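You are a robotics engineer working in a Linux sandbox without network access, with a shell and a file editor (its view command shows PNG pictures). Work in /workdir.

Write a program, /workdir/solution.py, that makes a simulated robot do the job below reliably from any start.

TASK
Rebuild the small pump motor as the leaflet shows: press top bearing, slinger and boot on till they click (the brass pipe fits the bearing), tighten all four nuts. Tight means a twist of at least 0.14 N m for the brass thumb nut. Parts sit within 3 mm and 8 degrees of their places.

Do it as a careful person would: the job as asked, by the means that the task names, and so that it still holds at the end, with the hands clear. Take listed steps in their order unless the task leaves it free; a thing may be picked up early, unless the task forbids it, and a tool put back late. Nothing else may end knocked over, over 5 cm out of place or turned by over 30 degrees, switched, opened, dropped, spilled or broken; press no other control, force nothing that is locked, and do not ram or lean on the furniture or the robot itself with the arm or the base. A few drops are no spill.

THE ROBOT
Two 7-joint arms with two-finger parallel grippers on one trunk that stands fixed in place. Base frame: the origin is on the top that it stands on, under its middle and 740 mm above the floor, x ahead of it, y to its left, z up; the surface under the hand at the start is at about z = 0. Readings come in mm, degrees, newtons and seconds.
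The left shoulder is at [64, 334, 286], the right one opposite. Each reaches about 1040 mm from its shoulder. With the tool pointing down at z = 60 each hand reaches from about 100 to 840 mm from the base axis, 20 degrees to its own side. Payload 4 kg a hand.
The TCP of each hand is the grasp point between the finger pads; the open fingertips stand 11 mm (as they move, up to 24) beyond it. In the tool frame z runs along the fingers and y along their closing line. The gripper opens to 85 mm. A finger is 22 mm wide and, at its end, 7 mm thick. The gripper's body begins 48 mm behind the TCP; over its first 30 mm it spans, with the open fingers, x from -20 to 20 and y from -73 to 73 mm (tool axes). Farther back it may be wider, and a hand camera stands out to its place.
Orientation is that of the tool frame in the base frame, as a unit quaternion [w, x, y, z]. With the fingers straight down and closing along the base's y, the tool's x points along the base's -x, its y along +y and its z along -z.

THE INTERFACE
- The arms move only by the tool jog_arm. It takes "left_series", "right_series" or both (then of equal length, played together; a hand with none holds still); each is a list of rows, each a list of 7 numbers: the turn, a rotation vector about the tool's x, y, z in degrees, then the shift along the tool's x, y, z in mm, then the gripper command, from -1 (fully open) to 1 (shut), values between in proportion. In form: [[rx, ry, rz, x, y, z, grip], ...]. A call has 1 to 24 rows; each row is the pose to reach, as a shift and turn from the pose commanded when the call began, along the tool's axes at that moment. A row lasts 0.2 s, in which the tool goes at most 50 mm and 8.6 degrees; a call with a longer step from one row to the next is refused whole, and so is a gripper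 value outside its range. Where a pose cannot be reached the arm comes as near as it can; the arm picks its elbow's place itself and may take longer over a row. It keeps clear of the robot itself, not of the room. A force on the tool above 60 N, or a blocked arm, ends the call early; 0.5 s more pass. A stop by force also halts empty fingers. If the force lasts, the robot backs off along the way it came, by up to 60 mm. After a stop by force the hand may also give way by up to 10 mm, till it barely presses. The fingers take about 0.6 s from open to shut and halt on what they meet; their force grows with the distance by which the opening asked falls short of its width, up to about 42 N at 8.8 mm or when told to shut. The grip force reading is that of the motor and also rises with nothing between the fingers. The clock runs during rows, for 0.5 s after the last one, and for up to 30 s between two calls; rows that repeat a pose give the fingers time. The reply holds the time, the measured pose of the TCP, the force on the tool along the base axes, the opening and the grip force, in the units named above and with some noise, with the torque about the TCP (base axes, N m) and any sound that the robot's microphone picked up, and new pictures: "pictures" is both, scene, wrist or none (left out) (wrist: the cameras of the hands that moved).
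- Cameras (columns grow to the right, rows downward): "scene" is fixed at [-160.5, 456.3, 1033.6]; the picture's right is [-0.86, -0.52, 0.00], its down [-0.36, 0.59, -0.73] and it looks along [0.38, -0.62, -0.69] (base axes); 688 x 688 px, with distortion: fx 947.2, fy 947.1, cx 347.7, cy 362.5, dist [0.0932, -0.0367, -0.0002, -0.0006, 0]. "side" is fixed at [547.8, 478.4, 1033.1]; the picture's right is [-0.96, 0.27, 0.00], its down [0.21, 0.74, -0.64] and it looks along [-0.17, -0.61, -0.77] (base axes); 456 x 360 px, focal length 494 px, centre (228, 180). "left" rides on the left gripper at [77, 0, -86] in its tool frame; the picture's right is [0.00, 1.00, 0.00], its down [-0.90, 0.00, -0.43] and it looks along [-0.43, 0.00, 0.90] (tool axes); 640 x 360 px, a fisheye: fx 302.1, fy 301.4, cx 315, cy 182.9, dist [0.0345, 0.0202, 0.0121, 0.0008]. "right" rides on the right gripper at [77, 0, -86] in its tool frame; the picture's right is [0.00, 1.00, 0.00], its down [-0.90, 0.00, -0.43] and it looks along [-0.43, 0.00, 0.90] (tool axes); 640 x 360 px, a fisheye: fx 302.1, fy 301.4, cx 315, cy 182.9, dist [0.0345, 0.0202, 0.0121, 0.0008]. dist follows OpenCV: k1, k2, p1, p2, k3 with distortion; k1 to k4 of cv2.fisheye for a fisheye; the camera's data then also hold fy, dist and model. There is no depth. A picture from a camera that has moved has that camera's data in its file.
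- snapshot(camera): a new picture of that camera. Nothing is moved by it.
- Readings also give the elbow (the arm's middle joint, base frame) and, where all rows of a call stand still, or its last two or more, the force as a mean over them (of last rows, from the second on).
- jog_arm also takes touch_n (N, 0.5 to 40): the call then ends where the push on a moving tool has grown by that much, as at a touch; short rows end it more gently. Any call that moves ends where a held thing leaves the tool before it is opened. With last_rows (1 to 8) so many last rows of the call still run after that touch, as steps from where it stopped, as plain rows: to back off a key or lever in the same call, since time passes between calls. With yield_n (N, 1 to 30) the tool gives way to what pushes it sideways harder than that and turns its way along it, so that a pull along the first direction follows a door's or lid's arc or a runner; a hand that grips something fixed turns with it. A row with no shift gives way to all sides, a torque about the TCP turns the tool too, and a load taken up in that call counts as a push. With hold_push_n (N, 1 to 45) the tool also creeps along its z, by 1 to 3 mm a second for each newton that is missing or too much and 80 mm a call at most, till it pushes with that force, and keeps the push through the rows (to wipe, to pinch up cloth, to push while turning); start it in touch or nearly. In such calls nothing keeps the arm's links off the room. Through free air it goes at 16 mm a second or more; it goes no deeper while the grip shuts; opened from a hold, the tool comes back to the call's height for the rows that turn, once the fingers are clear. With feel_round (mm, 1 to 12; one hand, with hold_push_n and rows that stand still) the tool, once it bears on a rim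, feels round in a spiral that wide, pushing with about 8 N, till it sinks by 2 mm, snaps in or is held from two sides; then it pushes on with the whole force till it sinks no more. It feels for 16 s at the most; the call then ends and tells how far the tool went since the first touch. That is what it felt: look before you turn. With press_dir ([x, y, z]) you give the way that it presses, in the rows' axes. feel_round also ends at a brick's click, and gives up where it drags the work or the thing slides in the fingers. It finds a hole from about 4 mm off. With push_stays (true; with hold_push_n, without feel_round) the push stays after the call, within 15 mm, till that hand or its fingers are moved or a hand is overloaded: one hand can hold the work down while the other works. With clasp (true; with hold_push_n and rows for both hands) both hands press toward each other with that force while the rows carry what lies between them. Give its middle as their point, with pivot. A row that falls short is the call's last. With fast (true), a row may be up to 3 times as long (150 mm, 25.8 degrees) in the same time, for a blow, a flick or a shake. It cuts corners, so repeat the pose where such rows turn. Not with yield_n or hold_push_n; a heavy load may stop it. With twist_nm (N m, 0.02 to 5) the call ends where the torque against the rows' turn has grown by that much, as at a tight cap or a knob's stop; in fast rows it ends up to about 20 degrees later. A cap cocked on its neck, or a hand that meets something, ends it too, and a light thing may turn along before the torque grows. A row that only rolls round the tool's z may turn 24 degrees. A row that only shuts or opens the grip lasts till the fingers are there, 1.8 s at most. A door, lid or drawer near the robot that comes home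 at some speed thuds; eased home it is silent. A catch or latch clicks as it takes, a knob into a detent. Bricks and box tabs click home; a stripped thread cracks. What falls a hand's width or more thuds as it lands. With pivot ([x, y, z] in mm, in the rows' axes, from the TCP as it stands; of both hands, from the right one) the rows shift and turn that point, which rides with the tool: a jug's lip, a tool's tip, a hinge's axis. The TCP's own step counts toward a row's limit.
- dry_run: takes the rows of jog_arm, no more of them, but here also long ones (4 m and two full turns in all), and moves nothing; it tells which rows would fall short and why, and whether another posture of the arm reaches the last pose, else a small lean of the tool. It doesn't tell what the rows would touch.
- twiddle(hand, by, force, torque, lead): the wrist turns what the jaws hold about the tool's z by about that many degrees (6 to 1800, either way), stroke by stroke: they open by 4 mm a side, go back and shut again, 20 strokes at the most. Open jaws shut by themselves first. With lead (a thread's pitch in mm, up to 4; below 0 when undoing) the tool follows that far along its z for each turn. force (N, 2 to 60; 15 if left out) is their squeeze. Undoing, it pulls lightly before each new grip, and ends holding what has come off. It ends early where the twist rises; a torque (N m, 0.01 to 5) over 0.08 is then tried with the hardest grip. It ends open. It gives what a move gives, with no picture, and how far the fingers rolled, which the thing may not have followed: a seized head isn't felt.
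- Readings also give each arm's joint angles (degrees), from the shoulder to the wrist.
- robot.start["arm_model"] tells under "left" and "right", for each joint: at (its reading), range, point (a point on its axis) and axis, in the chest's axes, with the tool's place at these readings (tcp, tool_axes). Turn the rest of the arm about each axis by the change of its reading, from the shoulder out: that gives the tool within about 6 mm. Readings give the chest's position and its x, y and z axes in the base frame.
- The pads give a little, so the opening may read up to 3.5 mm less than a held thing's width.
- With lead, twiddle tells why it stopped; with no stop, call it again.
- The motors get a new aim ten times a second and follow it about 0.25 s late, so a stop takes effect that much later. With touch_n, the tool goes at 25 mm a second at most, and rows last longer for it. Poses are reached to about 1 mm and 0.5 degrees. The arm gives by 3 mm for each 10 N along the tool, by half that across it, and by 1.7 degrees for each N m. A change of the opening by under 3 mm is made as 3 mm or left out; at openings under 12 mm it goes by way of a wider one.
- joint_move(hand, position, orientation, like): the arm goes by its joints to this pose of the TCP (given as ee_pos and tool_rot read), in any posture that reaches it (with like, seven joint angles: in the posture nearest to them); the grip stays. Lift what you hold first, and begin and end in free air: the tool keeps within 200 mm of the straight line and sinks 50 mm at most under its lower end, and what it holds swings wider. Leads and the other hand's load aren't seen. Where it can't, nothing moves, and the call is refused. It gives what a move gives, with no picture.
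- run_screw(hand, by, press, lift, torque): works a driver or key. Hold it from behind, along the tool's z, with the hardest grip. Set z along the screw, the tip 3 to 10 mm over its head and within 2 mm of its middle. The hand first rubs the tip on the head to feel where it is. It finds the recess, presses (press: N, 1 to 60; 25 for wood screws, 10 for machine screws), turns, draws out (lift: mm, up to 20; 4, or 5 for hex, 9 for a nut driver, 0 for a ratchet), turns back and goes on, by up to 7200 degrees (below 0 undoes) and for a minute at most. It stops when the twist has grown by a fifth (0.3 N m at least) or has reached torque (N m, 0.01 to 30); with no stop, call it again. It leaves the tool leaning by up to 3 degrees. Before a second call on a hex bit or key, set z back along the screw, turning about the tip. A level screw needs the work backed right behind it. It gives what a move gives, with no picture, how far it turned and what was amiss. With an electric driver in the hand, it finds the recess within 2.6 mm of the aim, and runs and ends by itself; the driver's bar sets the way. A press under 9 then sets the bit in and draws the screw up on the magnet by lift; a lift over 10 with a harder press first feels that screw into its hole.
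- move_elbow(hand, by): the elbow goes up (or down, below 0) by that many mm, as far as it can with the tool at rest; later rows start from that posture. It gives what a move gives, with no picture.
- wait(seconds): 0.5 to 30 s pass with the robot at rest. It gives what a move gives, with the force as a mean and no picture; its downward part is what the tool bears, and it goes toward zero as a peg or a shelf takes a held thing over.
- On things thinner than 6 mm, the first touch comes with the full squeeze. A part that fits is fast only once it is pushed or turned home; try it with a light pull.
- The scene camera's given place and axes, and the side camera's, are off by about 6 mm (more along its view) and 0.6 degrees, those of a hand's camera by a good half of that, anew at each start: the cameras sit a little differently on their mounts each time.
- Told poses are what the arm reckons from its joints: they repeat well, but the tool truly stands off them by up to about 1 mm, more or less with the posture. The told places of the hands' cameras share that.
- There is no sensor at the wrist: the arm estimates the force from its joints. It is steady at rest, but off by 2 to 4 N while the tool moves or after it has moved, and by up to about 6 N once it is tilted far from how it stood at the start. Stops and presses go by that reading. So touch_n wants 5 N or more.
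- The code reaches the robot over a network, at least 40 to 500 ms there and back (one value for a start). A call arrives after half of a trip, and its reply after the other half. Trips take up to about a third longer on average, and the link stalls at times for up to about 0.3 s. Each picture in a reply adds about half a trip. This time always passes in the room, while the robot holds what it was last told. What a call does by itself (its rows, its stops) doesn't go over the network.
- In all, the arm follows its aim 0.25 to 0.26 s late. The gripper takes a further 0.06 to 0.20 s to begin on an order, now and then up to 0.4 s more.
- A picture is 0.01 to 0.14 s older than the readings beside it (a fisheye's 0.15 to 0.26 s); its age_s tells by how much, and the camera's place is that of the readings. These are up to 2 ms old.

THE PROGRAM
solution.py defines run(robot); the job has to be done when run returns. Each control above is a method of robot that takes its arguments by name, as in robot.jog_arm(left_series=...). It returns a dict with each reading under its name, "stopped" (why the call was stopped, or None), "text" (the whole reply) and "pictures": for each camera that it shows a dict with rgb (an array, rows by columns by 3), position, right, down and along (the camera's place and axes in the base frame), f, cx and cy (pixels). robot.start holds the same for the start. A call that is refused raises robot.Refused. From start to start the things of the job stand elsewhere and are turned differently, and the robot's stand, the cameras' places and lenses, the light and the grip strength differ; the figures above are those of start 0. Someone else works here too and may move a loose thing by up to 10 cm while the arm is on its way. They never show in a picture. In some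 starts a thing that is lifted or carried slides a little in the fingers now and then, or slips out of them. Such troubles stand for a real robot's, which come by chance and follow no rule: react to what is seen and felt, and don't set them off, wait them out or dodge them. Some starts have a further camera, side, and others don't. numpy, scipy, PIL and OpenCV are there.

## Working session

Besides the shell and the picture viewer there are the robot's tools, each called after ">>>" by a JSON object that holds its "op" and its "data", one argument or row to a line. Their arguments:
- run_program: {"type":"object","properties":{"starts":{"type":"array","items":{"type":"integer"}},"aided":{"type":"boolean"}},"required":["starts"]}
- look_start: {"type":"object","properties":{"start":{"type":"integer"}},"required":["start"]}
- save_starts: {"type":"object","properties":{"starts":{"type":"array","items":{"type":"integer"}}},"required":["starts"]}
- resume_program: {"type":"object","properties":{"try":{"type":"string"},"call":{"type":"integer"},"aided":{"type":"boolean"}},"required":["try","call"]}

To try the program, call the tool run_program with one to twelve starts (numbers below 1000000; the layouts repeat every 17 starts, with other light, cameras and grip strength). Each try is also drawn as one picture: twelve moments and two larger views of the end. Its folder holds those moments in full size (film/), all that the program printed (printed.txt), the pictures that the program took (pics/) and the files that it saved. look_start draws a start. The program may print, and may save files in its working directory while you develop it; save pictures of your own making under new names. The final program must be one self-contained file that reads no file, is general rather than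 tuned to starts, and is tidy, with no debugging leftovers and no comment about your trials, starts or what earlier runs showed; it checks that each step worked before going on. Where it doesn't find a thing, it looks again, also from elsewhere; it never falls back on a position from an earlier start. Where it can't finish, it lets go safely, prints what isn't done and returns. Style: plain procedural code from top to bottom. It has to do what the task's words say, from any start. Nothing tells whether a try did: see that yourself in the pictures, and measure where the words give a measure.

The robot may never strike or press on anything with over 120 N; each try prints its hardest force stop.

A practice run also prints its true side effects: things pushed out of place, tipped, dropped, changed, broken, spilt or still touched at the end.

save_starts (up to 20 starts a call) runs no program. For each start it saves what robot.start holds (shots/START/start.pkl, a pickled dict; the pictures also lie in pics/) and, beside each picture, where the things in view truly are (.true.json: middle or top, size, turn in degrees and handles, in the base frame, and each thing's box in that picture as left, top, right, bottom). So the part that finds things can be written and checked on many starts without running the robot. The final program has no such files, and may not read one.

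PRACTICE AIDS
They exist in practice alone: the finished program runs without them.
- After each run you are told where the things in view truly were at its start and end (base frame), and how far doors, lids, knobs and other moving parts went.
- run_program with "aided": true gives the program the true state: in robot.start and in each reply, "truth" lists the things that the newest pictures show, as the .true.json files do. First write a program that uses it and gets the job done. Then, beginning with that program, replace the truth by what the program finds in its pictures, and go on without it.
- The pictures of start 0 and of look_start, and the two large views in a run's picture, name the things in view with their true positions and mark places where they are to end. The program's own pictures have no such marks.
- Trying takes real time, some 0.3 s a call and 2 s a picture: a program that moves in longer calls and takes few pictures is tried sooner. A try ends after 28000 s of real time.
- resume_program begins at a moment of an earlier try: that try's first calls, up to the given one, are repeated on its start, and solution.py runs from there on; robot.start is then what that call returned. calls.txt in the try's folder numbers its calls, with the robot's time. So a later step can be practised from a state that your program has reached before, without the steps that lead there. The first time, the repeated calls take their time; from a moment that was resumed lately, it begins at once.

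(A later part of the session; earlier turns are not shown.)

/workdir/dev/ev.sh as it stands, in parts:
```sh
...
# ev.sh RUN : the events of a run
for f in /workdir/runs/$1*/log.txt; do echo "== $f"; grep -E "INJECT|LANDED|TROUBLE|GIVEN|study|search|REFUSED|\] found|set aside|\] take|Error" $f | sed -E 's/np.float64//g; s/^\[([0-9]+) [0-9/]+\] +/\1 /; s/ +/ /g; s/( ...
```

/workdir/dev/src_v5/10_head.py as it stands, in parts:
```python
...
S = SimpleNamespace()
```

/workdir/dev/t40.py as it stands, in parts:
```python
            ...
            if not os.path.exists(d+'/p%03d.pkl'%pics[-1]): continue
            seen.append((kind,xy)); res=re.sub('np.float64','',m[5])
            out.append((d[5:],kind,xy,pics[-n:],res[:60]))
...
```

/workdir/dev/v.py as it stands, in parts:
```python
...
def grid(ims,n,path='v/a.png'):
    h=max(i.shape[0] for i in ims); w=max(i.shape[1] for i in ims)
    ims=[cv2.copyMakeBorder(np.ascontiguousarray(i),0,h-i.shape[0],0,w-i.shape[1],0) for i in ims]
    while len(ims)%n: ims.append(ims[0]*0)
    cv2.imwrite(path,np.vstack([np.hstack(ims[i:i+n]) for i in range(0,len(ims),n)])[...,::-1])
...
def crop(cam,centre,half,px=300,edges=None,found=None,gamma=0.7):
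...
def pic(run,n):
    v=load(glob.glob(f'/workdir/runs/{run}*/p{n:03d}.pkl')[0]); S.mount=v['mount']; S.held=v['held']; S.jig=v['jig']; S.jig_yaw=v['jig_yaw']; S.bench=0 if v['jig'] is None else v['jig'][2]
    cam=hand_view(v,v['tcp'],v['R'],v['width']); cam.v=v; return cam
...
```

```bash
cd /workdir; f=runs/031_start213/log.txt; sed -n '/=== step 1 /,$p' $f | grep -v -E "   fit " | sed -E 's/np.float64//g; s/^\[([0-9]+) [0-9/]+\] +/\1 /; s/ +/ /g' | awk '!(/ 300\. 0\. 0\. |travel .* 300\./ || /(joint|jog_a) \[[^]]* (299|300)\.[0-9]? /)' | cut -c1-200 | head -230
```

```text
23 === step 1 after call 23 fit the wave spring
23 take spring [327.7 177.2 26.7 340. 0. ] 41.0
24 joint [328. 177.1 124.6 -20. -0. ] w 85.0 g0 F [0.3 0.4 0.5] 
25 jog_a [328.1 177.1 124.7 -20. -0. ] w 41.6 g0 F [0.1 0.5 0.4] 
26 jog_a [328. 177. 60.7 -20. -0. ] w 41.6 g0 F [-0.1 0. -1. ] 
27 jog_a [328. 177.2 60.9 -20. -0. ] w 41.6 g0 F [ 0. 0.1 -0.7] 
27 picture 12 1
27 pinpoint spring [-0.7 0.7] 0.55 0.54
28 jog_a [327.1 177.8 34.6 -20. -0. ] w 41.6 g0 F [-0.3 -0.5 -0.1] 
29 jog_a {'touch_n': 9} [327.1 177.4 26.7 -20. -0. ] w 41.6 g0 F [ 0. 0.7 -0.3] 
30 jog_a [327.1 177.4 26.5 -20. -0. ] w 28.7 g35 F [-0.1 0.6 -0.3] 
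30 picture 13 1
30 gauge spring 0.42 [-0.88, 0.18, -0.01, -0.0] 0.52
31 jog_a [327. 177.5 57.2 -20. -0. ] w 28.7 g35 F [-0.9 0.3 -1.6] 
31 travel [379.3 68.1 73.5 0. -0. ] [[327.0, 178.0, 165.0], [379.0, 68.0, 205.0]]
32 jog_a [327.3 177.3 165.3 -20. -0. ] w 28.7 g35 F [-0.6 0.4 -0.3] 
33 joint [379.9 67.5 205.5 0. -0. ] w 28.7 g34 F [-1.8 0.5 -0.6] 
34 jog_a [379.3 68.3 123. 0. -0. ] w 0.0 g27 F [-1.6 -1.8 -0.4] stopped in row 3 : the held thing left the tool heard: thud
34 TROUBLE the spring slipped out of the fingers 
35 jog_a [379.1 68.1 123. 0. -0. ] w 8.0 g0 F [-1.7 -1.6 -0.3] 
36 jog_a {'touch_n': 15} [379.1 68.4 200.3 0. -0. ] w 8.0 g0 F [-2.2 0. -2.2] 
38 picture 14 1
40 picture 15 1
42 picture 16 1
44 picture 17 1
46 picture 18 1
48 picture 19 1
50 picture 20 1
50 found 19 of 20 [('fan', [488.0, -266.0], (0.52)), ('stator', [251.0, -181.0], (0.36)), ('bell', [210.0, -327.0], (0.36)), ('pipe', [494.0, -45.0], (0.55)), ('spacer', [476.0, 90.0], (0.52)), ('bear
50 search spring [([54.0, -405.0], 0, (0.04), (0.1)), ([141.0, -213.0], 0, (0.04), (0.1)), ([188.0, -205.0], 0, (0.04), (0.07)), ([121.0, -182.0], 0, (0.04), (0.05))]
51 joint [298.9 267.8 260.4 -90. -0. ] w 85.0 g0 F [-1.1 0.9 -0.9] 
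52 jog_a [298.6 267.8 260.3 -90. -0. ] w 85.0 g0 F [-1.1 0.8 -0.9] 
52 picture 21 1
52 travel [468.4 7.9 260. -90. 0. ] [[298.0, 268.0, 260.0], [468.0, 8.0, 260.0]]
53 joint [468.5 7.4 259.7 -90. -0. ] w 85.0 g0 F [-1.9 0.4 0.9] 
54 jog_a [468.4 7.8 259.7 -90. -0. ] w 85.0 g0 F [-1.8 0.4 0.9] 
54 picture 22 1
54 travel [318.4 7.9 260. -90. 0. ] [[468.0, 8.0, 260.0], [318.0, 8.0, 260.0]]
55 joint [318.3 7.6 260.2 -90. -0. ] w 85.0 g0 F [-0.3 -0.9 -0.5] 
56 jog_a [318.5 7.8 259.9 -90. -0. ] w 85.0 g0 F [-0.2 -0.4 -1. ] 
56 picture 23 1
56 travel [178.4 47.9 260. -90. 0. ] [[318.0, 8.0, 260.0], [178.0, 48.0, 260.0]]
57 joint [177.7 47.8 259.8 -90. -0. ] w 85.0 g0 F [ 0.1 -1.2 -0.3] 
58 jog_a [178.4 47.7 259.6 -90. -0. ] w 85.0 g0 F [ 0.2 -1.2 -0.4] 
58 picture 24 1
58 travel [ 318.4 -162.1 260. -90. 0. ] [[178.0, 48.0, 260.0], [318.0, -162.0, 260.0]]
59 joint [ 318.3 -162.2 260. -90. -0. ] w 85.0 g0 F [-1.5 1.7 -0.3] 
60 jog_a [ 318.2 -161.9 260. -90. -0. ] w 85.0 g0 F [-1.6 1.7 -0.3] 
60 picture 25 1
60 travel [ 468.4 -182.1 260. -90. 0. ] [[318.0, -162.0, 260.0], [468.0, -182.0, 260.0]]
61 joint [ 468.8 -182.1 259.5 -90. -0. ] w 85.0 g0 F [-1.5 0.5 0.5] 
62 jog_a [ 468.4 -181.7 259.9 -90. -0. ] w 85.0 g0 F [-1.6 0.5 0.6] 
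62 picture 26 1
62 found 19 of 20 [('fan', [488.0, -266.0], (0.54)), ('bell', [210.0, -327.0], (0.36)), ('stator', [251.0, -182.0], (0.34)), ('pipe', [494.0, -45.0], (0.57)), ('bearing', [461.0, -384.0], (0.51)), ('s
62 search spring [([54.0, -405.0], 0, (0.04), (0.1)), ([191.0, -211.0], 0, (0.04), (0.1)), ([-35.0, 354.0], 0, (0.03), (0.04)), ([124.0, -179.0], 0, (0.04), (0.02))]
62 travel [378.4 67.9 135. 0. 0. ] [[468.0, -182.0, 260.0], [378.0, 68.0, 165.0]]
63 joint [378.1 68. 164.3 0. -0. ] w 85.0 g0 F [-0.8 -1. -0.4] 
64 jog_a [378.9 68. 135.4 0. -0. ] w 85.0 g0 F [-0.9 -0.2 -0.2] 
65 jog_a [378.5 68. 135.2 0. -0. ] w 85.0 g0 F [-0.8 -0.2 -0.2] 
65 picture 27 1
66 jog_a [378.5 68. 135.1 0. -0. ] w 85.0 g0 F [-0.9 -0.2 -0.2] 
67 jog_a [378.5 68. 135.1 0. -0. ] w 85.0 g0 F [-0.9 -0.2 -0.2] 
67 picture 28 1
67 TROUBLE the spring was not found 
68 jog_a [378.5 68. 135.1 0. -0. ] w 85.0 g0 F [-0.8 -0.2 -0.2] 
69 jog_a {'touch_n': 15} [378.6 68. 199.8 0. -0. ] w 85.0 g0 F [-0.9 0.4 -2.9] 
71 picture 29 1
73 picture 30 1
75 picture 31 1
77 picture 32 1
79 picture 33 1
81 picture 34 1
83 picture 35 1
83 found 19 of 20 [('fan', [488.0, -266.0], (0.49)), ('stator', [251.0, -181.0], (0.36)), ('bell', [210.0, -327.0], (0.36)), ('pipe', [494.0, -45.0], (0.54)), ('spacer', [477.0, 89.0], (0.52)), ('bear
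83 search spring [([54.0, -405.0], 0, (0.04), (0.1)), ([-3.0, -63.0], 0, (0.04), (0.09)), ([155.0, -183.0], 0, (0.04), (0.09)), ([187.0, -205.0], 0, (0.04), (0.08))]
84 joint [299. 268. 259.4 -90. -0. ] w 85.0 g0 F [-2.6 -0.3 -0.9] 
85 jog_a [298.8 267.9 260.1 -90. -0. ] w 85.0 g0 F [-2.5 -0.2 -0.8] 
85 picture 36 1
85 travel [468.4 7.9 260. -90. 0. ] [[298.0, 268.0, 260.0], [468.0, 8.0, 260.0]]
86 joint [468.3 7.6 259.6 -90. -0. ] w 85.0 g0 F [-1.9 1.1 -0.1] 
87 jog_a [468.2 7.9 259.8 -90. -0. ] w 85.0 g0 F [-2. 1.5 -0.3] 
87 picture 37 1
87 travel [318.4 7.9 260. -90. 0. ] [[468.0, 8.0, 260.0], [318.0, 8.0, 260.0]]
88 joint [318.6 8.1 260.3 -90. -0. ] w 85.0 g0 F [ 0.3 1. -1.1] 
89 jog_a [318.6 8. 260. -90. -0. ] w 85.0 g0 F [ 0. 1.1 -1.3] 
89 picture 38 1
89 travel [178.4 47.9 260. -90. 0. ] [[318.0, 8.0, 260.0], [178.0, 48.0, 260.0]]
90 joint [178.4 47.9 260.3 -90. -0. ] w 85.0 g0 F [ 0.6 -0.3 -0.9] 
91 jog_a [178.5 47.9 260.2 -90. -0. ] w 85.0 g0 F [ 0.6 -0.3 -0.9] 
91 picture 39 1
91 travel [ 318.4 -162.1 260. -90. 0. ] [[178.0, 48.0, 260.0], [318.0, -162.0, 260.0]]
92 joint [ 318.2 -162.3 259.9 -90. -0. ] w 85.0 g0 F [-0.7 -0.2 0.2] 
93 jog_a [ 318.2 -161.6 259.9 -90. -0. ] w 85.0 g0 F [-0.7 -0.1 0.2] 
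93 picture 40 1
93 travel [ 468.4 -182.1 260. -90. 0. ] [[318.0, -162.0, 260.0], [468.0, -182.0, 260.0]]
94 joint [ 468.9 -181.9 259.8 -90. -0. ] w 85.0 g0 F [-3.1 1.4 -1. ] 
95 jog_a [ 468.6 -181.6 260.2 -90. -0. ] w 85.0 g0 F [-3.2 1.5 -0.5] 
95 picture 41 1
95 found 19 of 20 [('fan', [488.0, -266.0], (0.52)), ('bell', [210.0, -327.0], (0.36)), ('stator', [251.0, -181.0], (0.35)), ('pipe', [494.0, -45.0], (0.55)), ('bearing', [461.0, -384.0], (0.5)), ('sp
95 search spring [([193.0, -211.0], 0, (0.04), (0.1)), ([54.0, -405.0], 0, (0.04), (0.1)), ([-36.0, 354.0], 0, (0.03), (0.04)), ([123.0, -177.0], 0, (0.04), (0.03))]
95 travel [378.4 67.9 135. 0. 0. ] [[468.0, -182.0, 260.0], [378.0, 68.0, 165.0]]
96 joint [378.5 68.5 165.3 0. -0. ] w 85.0 g0 F [ 0.4 -0.6 0. ] 
97 jog_a [378.4 67.5 135.2 0. -0. ] w 85.0 g0 F [-1. -0.6 -0.8] 
98 jog_a [378.6 67.7 135. 0. -0. ] w 85.0 g0 F [-0.9 -0.6 -0.6] 
98 picture 42 1
98 === step 2 after call 98 fit the bottom bearing
98 take rotor [ 168.6 -174.6 126.5 10. 5. ] 22
98 travel [ 174.4 -173.6 194.2 10. 5. ] [[378.0, 68.0, 165.0], [174.0, -174.0, 194.0]]
99 jog_a [378.3 67.9 165.3 0. -0. ] w 85.0 g0 F [-1. 0.8 -1.8] 
100 joint [ 174.2 -173.3 194.4 10. 5. ] w 85.0 g0 F [-0.9 0.1 -0.8] 
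101 jog_a [ 174. -173.7 194.1 10. 5. ] w 22.4 g0 F [-0.7 -0.1 -0.6] 
101 picture 43 2
101 pinpoint rotor [0. 0.] 0.43 0.54
102 jog_a [ 171.7 -173.7 167.2 10. 5. ] w 22.4 g0 F [ 0. 0.8 -0.9] 
103 jog_a {'touch_n': 9} [ 168.2 -174.3 126.3 10. 5. ] w 22.4 g0 F [ 0.7 -0.6 0.6] 
104 jog_a [ 168.2 -174.4 126.5 10. 5. ] w 9.4 g35 F [ 0.7 -1.1 0.7] 
104 picture 44 2
104 gauge rotor 0.57 [-0.04, 0.31, 0.03, 0.01] 0.8
105 jog_a [ 169.2 -174.5 157.3 10. 5. ] w 8.0 g34 F [-0.7 -0.2 -0.6] 
105 set aside rotor [409.3 -76.9 126.5 -9.1 5. ]
105 travel [409.3 -76.9 156.5 -9.1 5. ] [[169.0, -175.0, 226.0], [409.0, -77.0, 226.0]]
106 jog_a [ 168. -175.5 225.7 10. 5. ] w 8.0 g34 F [-0.2 -0.2 -3.7] 
107 joint [409.2 -77.4 225. -9.1 5. ] w 8.0 g35 F [-3.2 -0.2 -4.1] 
108 jog_a [409.1 -77.1 156.6 -9.1 5. ] w 8.0 g36 F [-0.7 -1.3 -3.8] 
109 jog_a [409. -77.2 156.6 -9.1 5. ] w 8.0 g35 F [-0.6 -1.2 -3.7] 
109 picture 45 2
109 gauge rotor 0.2 [2.6, -0.08, 6.98, 7.7] 0.19
110 jog_a [412.7 -74.1 155.7 -9.1 5. ] w 8.0 g35 F [-1.7 -0.8 20.4] 
111 jog_a {'touch_n': 7} [411.5 -75.3 152.4 -9.1 5. ] w 8.0 g35 F [-1. -0.7 -3.2] stopped in row 3 : TOUCH
112 jog_a {'touch_n': 5} [409.8 -76. 150.5 -9.1 5. ] w 8.0 g35 F [-0.3 -0.4 -1.9] stopped in row 6 : TOUCH
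113 jog_a {'touch_n': 7} [410.3 -75.8 150.5 -9.1 5. ] w 8.0 g35 F [-0.2 -0.8 -2.1] stopped in row 3 : TOUCH
114 jog_a {'touch_n': 5} [410.2 -75.9 150.6 -9.1 5. ] w 8.0 g35 F [ 0. -1.1 -2.4] stopped in row 4 : TOUCH
114 TROUBLE something is in the way of the rotor 
115 jog_a {'touch_n': 15} [410.3 -76.1 196.9 -9.1 5. ] w 8.0 g35 F [-0.7 -0.2 -3.8] 
115 set aside rotor [ 469.3 -137.1 126.5 -19.7 5. ]
115 travel [ 469.3 -137.1 156.5 -19.7 5. ] [[409.0, -77.0, 226.0], [469.0, -137.0, 226.0]]
116 jog_a [410.5 -76.3 226. -9.1 5. ] w 8.0 g35 F [-2.2 -2.1 -4.8] 
117 joint [ 469.1 -137.4 225.5 -19.7 5. ] w 8.0 g35 F [-2.2 1.4 -4.5] 
118 jog_a [ 469.7 -137.2 156.3 -19.7 5. ] w 8.0 g35 F [-0.5 0.2 -4.5] 
119 jog_a [ 469.5 -137.2 156.4 -19.7 5. ] w 8.0 g35 F [-0.5 0.1 -4.5] 
119 picture 46 2
119 gauge rotor 0.26 [1.15, 0.1, 8.33, 4.55] 0.32
120 jog_a [ 471. -136.9 151.1 -19.7 9.6] w 8.0 g34 F [-0.9 0.2 -3.7] 
121 jog_a {'touch_n': 7} [ 471.3 -137.1 150.1 -19.7 9.6] w 8.0 g35 F [-0.4 -0.6 -4. ] stopped in row 3 : TOUCH
122 jog_a {'touch_n': 5} [ 471.8 -137.4 150. -19.7 9.6] w 8.0 g35 F [-0.1 -1. -3.4] stopped in row 4 : TOUCH
122 TROUBLE something is in the way of the rotor 
123 jog_a {'touch_n': 15} [ 471.3 -137.4 205.1 -19.7 9.6] w 8.0 g35 F [-2.4 -0.2 -3.6] 
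123 set aside rotor [336.2 -46.6 134.8 1.2 9.6]
123 travel [336.2 -46.6 164.8 1.2 9.6] [[471.0, -138.0, 205.0], [336.0, -47.0, 274.0]]
124 joint [335.6 -46.1 275.2 1.2 9.6] w 8.0 g35 F [-1.2 -0.3 -4.2] 
125 jog_a [336.2 -46.9 164.3 1.2 9.6] w 8.0 g35 F [-2.4 2.1 -3.7] 
126 jog_a [336.2 -46.6 164.6 1.2 9.6] w 8.0 g34 F [-2.3 2. -3.8] 
126 picture 47 2
126 gauge rotor 0.48 [-1.56, -0.31, 7.37, -0.44] 0.52
127 jog_a [338.9 -47.2 157.5 1.2 9.6] w 8.0 g34 F [-3.1 1.7 -4.1] 
128 jog_a {'touch_n': 7} [338.3 -46.3 150.3 1.2 9.6] w 8.0 g35 F [-1.8 1.7 -3.9] stopped in row 3 : TOUCH
129 jog_a {'touch_n': 5} [338.8 -47. 150. 1.2 9.6] w 8.0 g35 F [-1.4 1.8 -4. ] stopped in row 4 : TOUCH
130 jog_a {'touch_n': 7} [338.6 -46.7 149.9 1.2 9.6] w 8.0 g34 F [-1.6 1. -4.3] stopped in row 2 : TOUCH
131 jog_a {'touch_n': 5} [338.7 -46.9 149.9 1.2 9.6] w 8.0 g35 F [-0.9 1.3 -3.8] stopped in row 4 : TOUCH
131 TROUBLE something is in the way of the rotor 
132 jog_a {'touch_n': 15} [338.5 -47. 212.4 1.2 9.6] w 8.0 g35 F [-0.1 -0.6 -5.7] 
132 set aside rotor [233.2 150.4 141.8 26.3 9.1]
132 travel [233.2 150.4 171.8 26.3 9.1] [[339.0, -47.0, 281.0], [233.0, 150.0, 281.0]]
133 jog_a [338.3 -47.3 282.4 1.2 9.6] w 8.0 g35 F [-0.9 -0.4 -3.9] 
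134 joint [233.2 150.3 281.6 26.3 9.1] w 8.0 g35 F [-1.2 -2. -3.3] 
135 jog_a [233.5 150.3 172.5 26.3 9.1] w 8.0 g35 F [-0.4 -0.8 -2.9] 
136 jog_a [233.1 149.7 172. 26.3 9.1] w 8.0 g35 F [-0.7 -0.1 -3.3] 
136 picture 48 2
136 gauge rotor 0.48 [-0.3, -0.63, 5.2, -1.56] 0.69
137 jog_a [233.9 149.9 163. 26.3 7.6] w 8.0 g35 F [-1.9 -1.3 -3.9] 
138 jog_a {'touch_n': 7} [233.7 150.2 150.5 26.3 7.6] w 8.0 g35 F [-0.4 -0.6 -3.6] 
139 jog_a {'touch_n': 5} [233.9 150.4 150.2 26.3 7.6] w 8.0 g35 F [-0.5 -0.9 -3.6] stopped in row 5 : TOUCH
140 jog_a {'touch_n': 5} [234. 150.6 150.1 26.3 7.6] w 8.0 g34 F [-0.5 -0.7 -3.3] stopped in row 5 : TOUCH
141 jog_a [234. 150.7 150.2 26.3 7.6] w 20.3 g0 F [-0.8 -0.8 -1.1] 
142 jog_a [242.2 153.3 218.1 26.3 7.6] w 20.3 g0 F [-1.3 0.3 -2. ] 
144 picture 49 2
146 picture 50 2
148 picture 51 2
150 picture 52 2
152 picture 53 2
154 picture 54 2
156 picture 55 2
156 found 19 of 19 [('fan', [488.0, -265.0], (0.48)), ('stator', [251.0, -181.0], (0.36)), ('bell', [210.0, -327.0], (0.35)), ('pipe', [494.0, -45.0], (0.55)), ('bearing', [461.0, -384.0], (0.51)), ('
156 take bearing [ 107.2 -110. 27.7 75. 5. ] 42
157 joint [222.6 16.9 276.9 15.8 -0. ] w 85.0 g0 F [-1.1 0.6 -1.8] 
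158 joint [ 107.6 -106.9 125.2 75. 5. ] w 85.0 g0 F [-0.9 0.4 -0.6] 
159 jog_a [ 107.9 -106.8 125.2 75. 5. ] w 42.3 g0 F [-1.1 -1. -0.8] 
160 jog_a [ 108. -107.2 64.7 75. 5. ] w 42.3 g0 F [ 0.1 -0.6 -1.1] 
161 jog_a [ 108.1 -107. 65.1 75. 5. ] w 42.3 g0 F [ 0. -0.8 -1.4] 
161 picture 56 2
161 pinpoint bearing [ 0. -7.] 0.0 0.02
161 TROUBLE the bearing is no longer where it was 
162 jog_a [ 108.1 -107.1 65. 75. 5. ] w 50.4 g0 F [ 0.1 -0.8 -1.2] 
163 jog_a {'touch_n': 15} [ 107.8 -106.9 95.1 75. 5. ] w 50.4 g0 F [-0.8 0. -0.8] 
164 jog_a [ 108.1 -106.6 165.3 75. 5. ] w 50.4 g0 F [-0.4 -0.8 -1.4] 
166 picture 57 2
168 picture 58 2
170 picture 59 2
172 picture 60 2
174 picture 61 2
176 picture 62 2
178 picture 63 2
178 found 18 of 19 [('fan', [488.0, -266.0], (0.49)), ('stator', [251.0, -181.0], (0.37)), ('bell', [210.0, -327.0], (0.34)), ('pipe', [494.0, -45.0], (0.55)), ('spacer', [476.0, 89.0], (0.51)), ('spa
178 search bearing [([13.0, -81.0], 10, (0.15), (0.36)), ([203.0, -185.0], 90, (0.05), (0.24)), ([221.0, 151.0], 37, (0.04), (0.13)), ([91.0, -106.0], 90, (0.0), (0.02))]
179 joint [139.5 -76.9 124.9 110. -0. ] w 85.0 g0 F [-1.8 1.4 0.5] 
180 jog_a [139.5 -77.1 73.6 110. -0. ] w 85.0 g0 F [-1.5 0.1 1. ] 
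181 jog_a [139.5 -77.1 73.5 110. -0. ] w 85.0 g0 F [-1.2 0.1 0.8] 
181 picture 64 2
181 travel [-156.5 -170.5 164. 310. 0. ] None
181 study bearing [ 12.8 -80.6] 1 [([11.9, -82.1], 0, 0, (0.52), (4.05)), ([13.8, -80.6], 90, 36, (0.46), (3.54)), ([14.3, -80.6], 90, 218, (0.36), (2.75))]
181 take bearing [ 27.6 -84.9 23.6 170. -60. ] 36
181 travel [ 59.1 -90.4 42.1 170. -60. ] [[139.0, -77.0, 85.0], [59.0, -90.0, 42.0]]
182 jog_a [139.4 -77.2 85.3 110. -0. ] w 85.0 g0 F [-1.7 0.5 -1.1] 
183 joint [ 59.2 -89.9 42. 170. -60. ] w 85.0 g0 F [-2.1 -0.3 -2.4] 
184 jog_a [ 59.1 -90. 41.9 170. -60. ] w 36.4 g0 F [-2.2 -0.2 -2.2] 
184 picture 65 2
184 pinpoint bearing [-0.7 0.7] 0.35 0.69
185 jog_a [ 35.3 -86.2 29.2 170. -60. ] w 36.4 g0 F [-1.2 0.2 -2. ] 
186 jog_a {'touch_n': 9} [ 27. -84.2 23.4 170. -60. ] w 36.4 g0 F [-1.2 1.3 -2.4] 
187 jog_a [ 27. -84.3 23.5 170. -60. ] w 30.1 g35 F [-1.3 1.5 -1.7] 
187 picture 66 2
187 gauge bearing 0.71 [-0.23, -0.14, -0.04, 0.0] 0.56
188 jog_a [ 27.2 -84.9 53.9 170. -60. ] w 30.1 g34 F [-2.4 -0.6 -3.1] 
188 TROUBLE there is no free spot for the bearing 
189 jog_a {'touch_n': 15} [ 27.6 -84.3 94.8 170. -60. ] w 30.1 g35 F [-3.2 -0.9 -2.8] 
189 TROUBLE there is no free spot for the bearing 
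189 TROUBLE there is no free spot for the bearing 
189 TROUBLE there is no free spot for the bearing 
```

View /workdir/runs/031_start213/film.png

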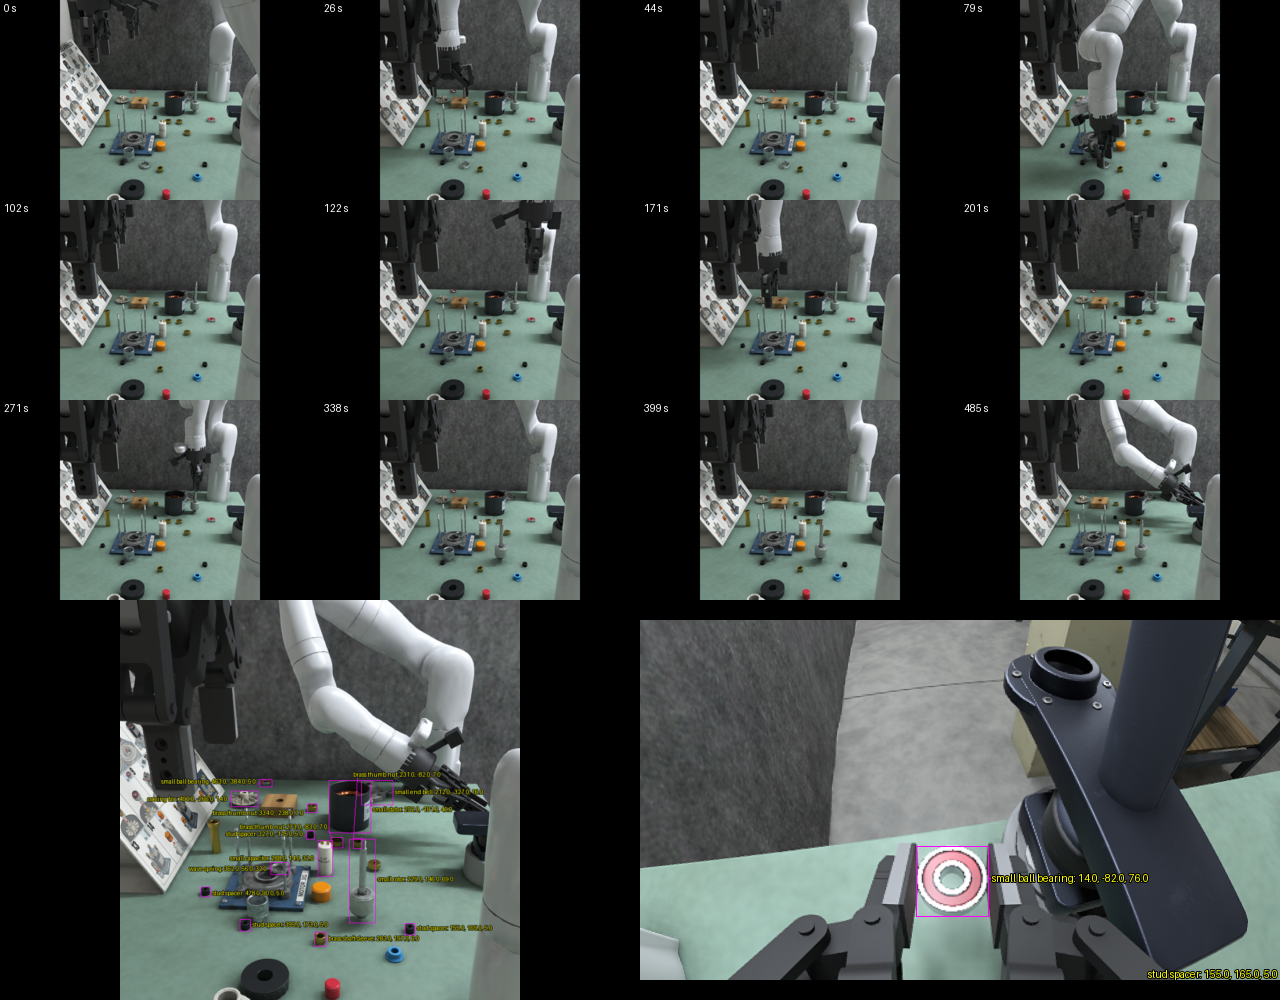

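```bash
cd /workdir && export OMP_NUM_THREADS=1 && python3 - <<'E'
exec(open('dev/v.py').read())
ims=[]
for n in (4,27,42,22):
    c=pic('031_start213',n); ims.append(crop(c,[*S.jig[:2],25] if S.jig is not None else [379,68,25],70,400))
for n in (44,45,46,48):
    c=pic('031_start213',n); ims.append(cv2.resize((255*(c.rgb[60:360,165:465]/255.)**0.7).astype(np.uint8),(400,400)))
grid(ims,4)
E
grep -h "gauge" runs/02[3-9]*/log.txt runs/03*/log.txt | sed -E 's/.*gauge //' | awk '{z=$5; gsub(/,/,"",z); if (z+0>2.5 || $2+0<0.25) print}' | sort | cut -c1-70 | head -50
```

```text
bearing 0.51 [0.39, 0.04, 2.82, -0.0] 0.28
bearing 0.68 [-0.63, 0.04, 3.45, 0.0] 0.51
bell 0.29 [0.15, -0.28, 3.84, 0.0] 0.31
nut -0.02 [-1.46, -0.18, -0.02, -0.0] 0.02
nut 0.05 [1.29, 0.55, 0.02, 0.0] 0.38
pipe 0.5 [-1.1, -0.2, 4.18, -3.29] 0.39
pipe 0.6 [2.57, -0.29, 3.35, -0.34] 0.27
pipe 0.66 [2.06, -0.26, 3.64, -1.14] 0.49
rotor 0.2 [2.6, -0.08, 6.98, 7.7] 0.19
rotor 0.26 [1.15, 0.1, 8.33, 4.55] 0.32
rotor 0.48 [-0.3, -0.63, 5.2, -1.56] 0.69
rotor 0.48 [-1.56, -0.31, 7.37, -0.44] 0.52
spacer 0.19 [-0.07, 0.38, 0.01, -0.0] 0.5
spacer 0.2 [-0.2, 0.48, 0.01, -0.0] 0.43
spacer 0.23 [-0.09, 0.36, 0.0, 0.0] 0.43
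spacer 0.23 [-0.81, -0.5, -0.02, 0.0] 0.51
spacer 0.23 [0.54, 0.61, 0.01, -0.0] 0.46
spacer 0.24 [-0.3, -0.8, -0.0, 0.0] 0.4
spacer 0.24 [-0.98, -0.16, -0.01, 0.0] 0.35
spacer 0.24 [-1.06, 0.68, -0.01, 0.0] 0.31
spring 0.49 [0.51, -0.42, 4.42, -0.0] 0.55
stator 0.28 [2.39, -0.14, 3.22, -0.1] 0.31
stator 0.3 [0.46, -0.58, 3.55, -0.17] 0.38
stator 0.41 [0.31, -0.04, 5.79, -0.1] 0.56
stator 0.41 [1.93, -0.22, 4.22, -0.21] 0.48
```

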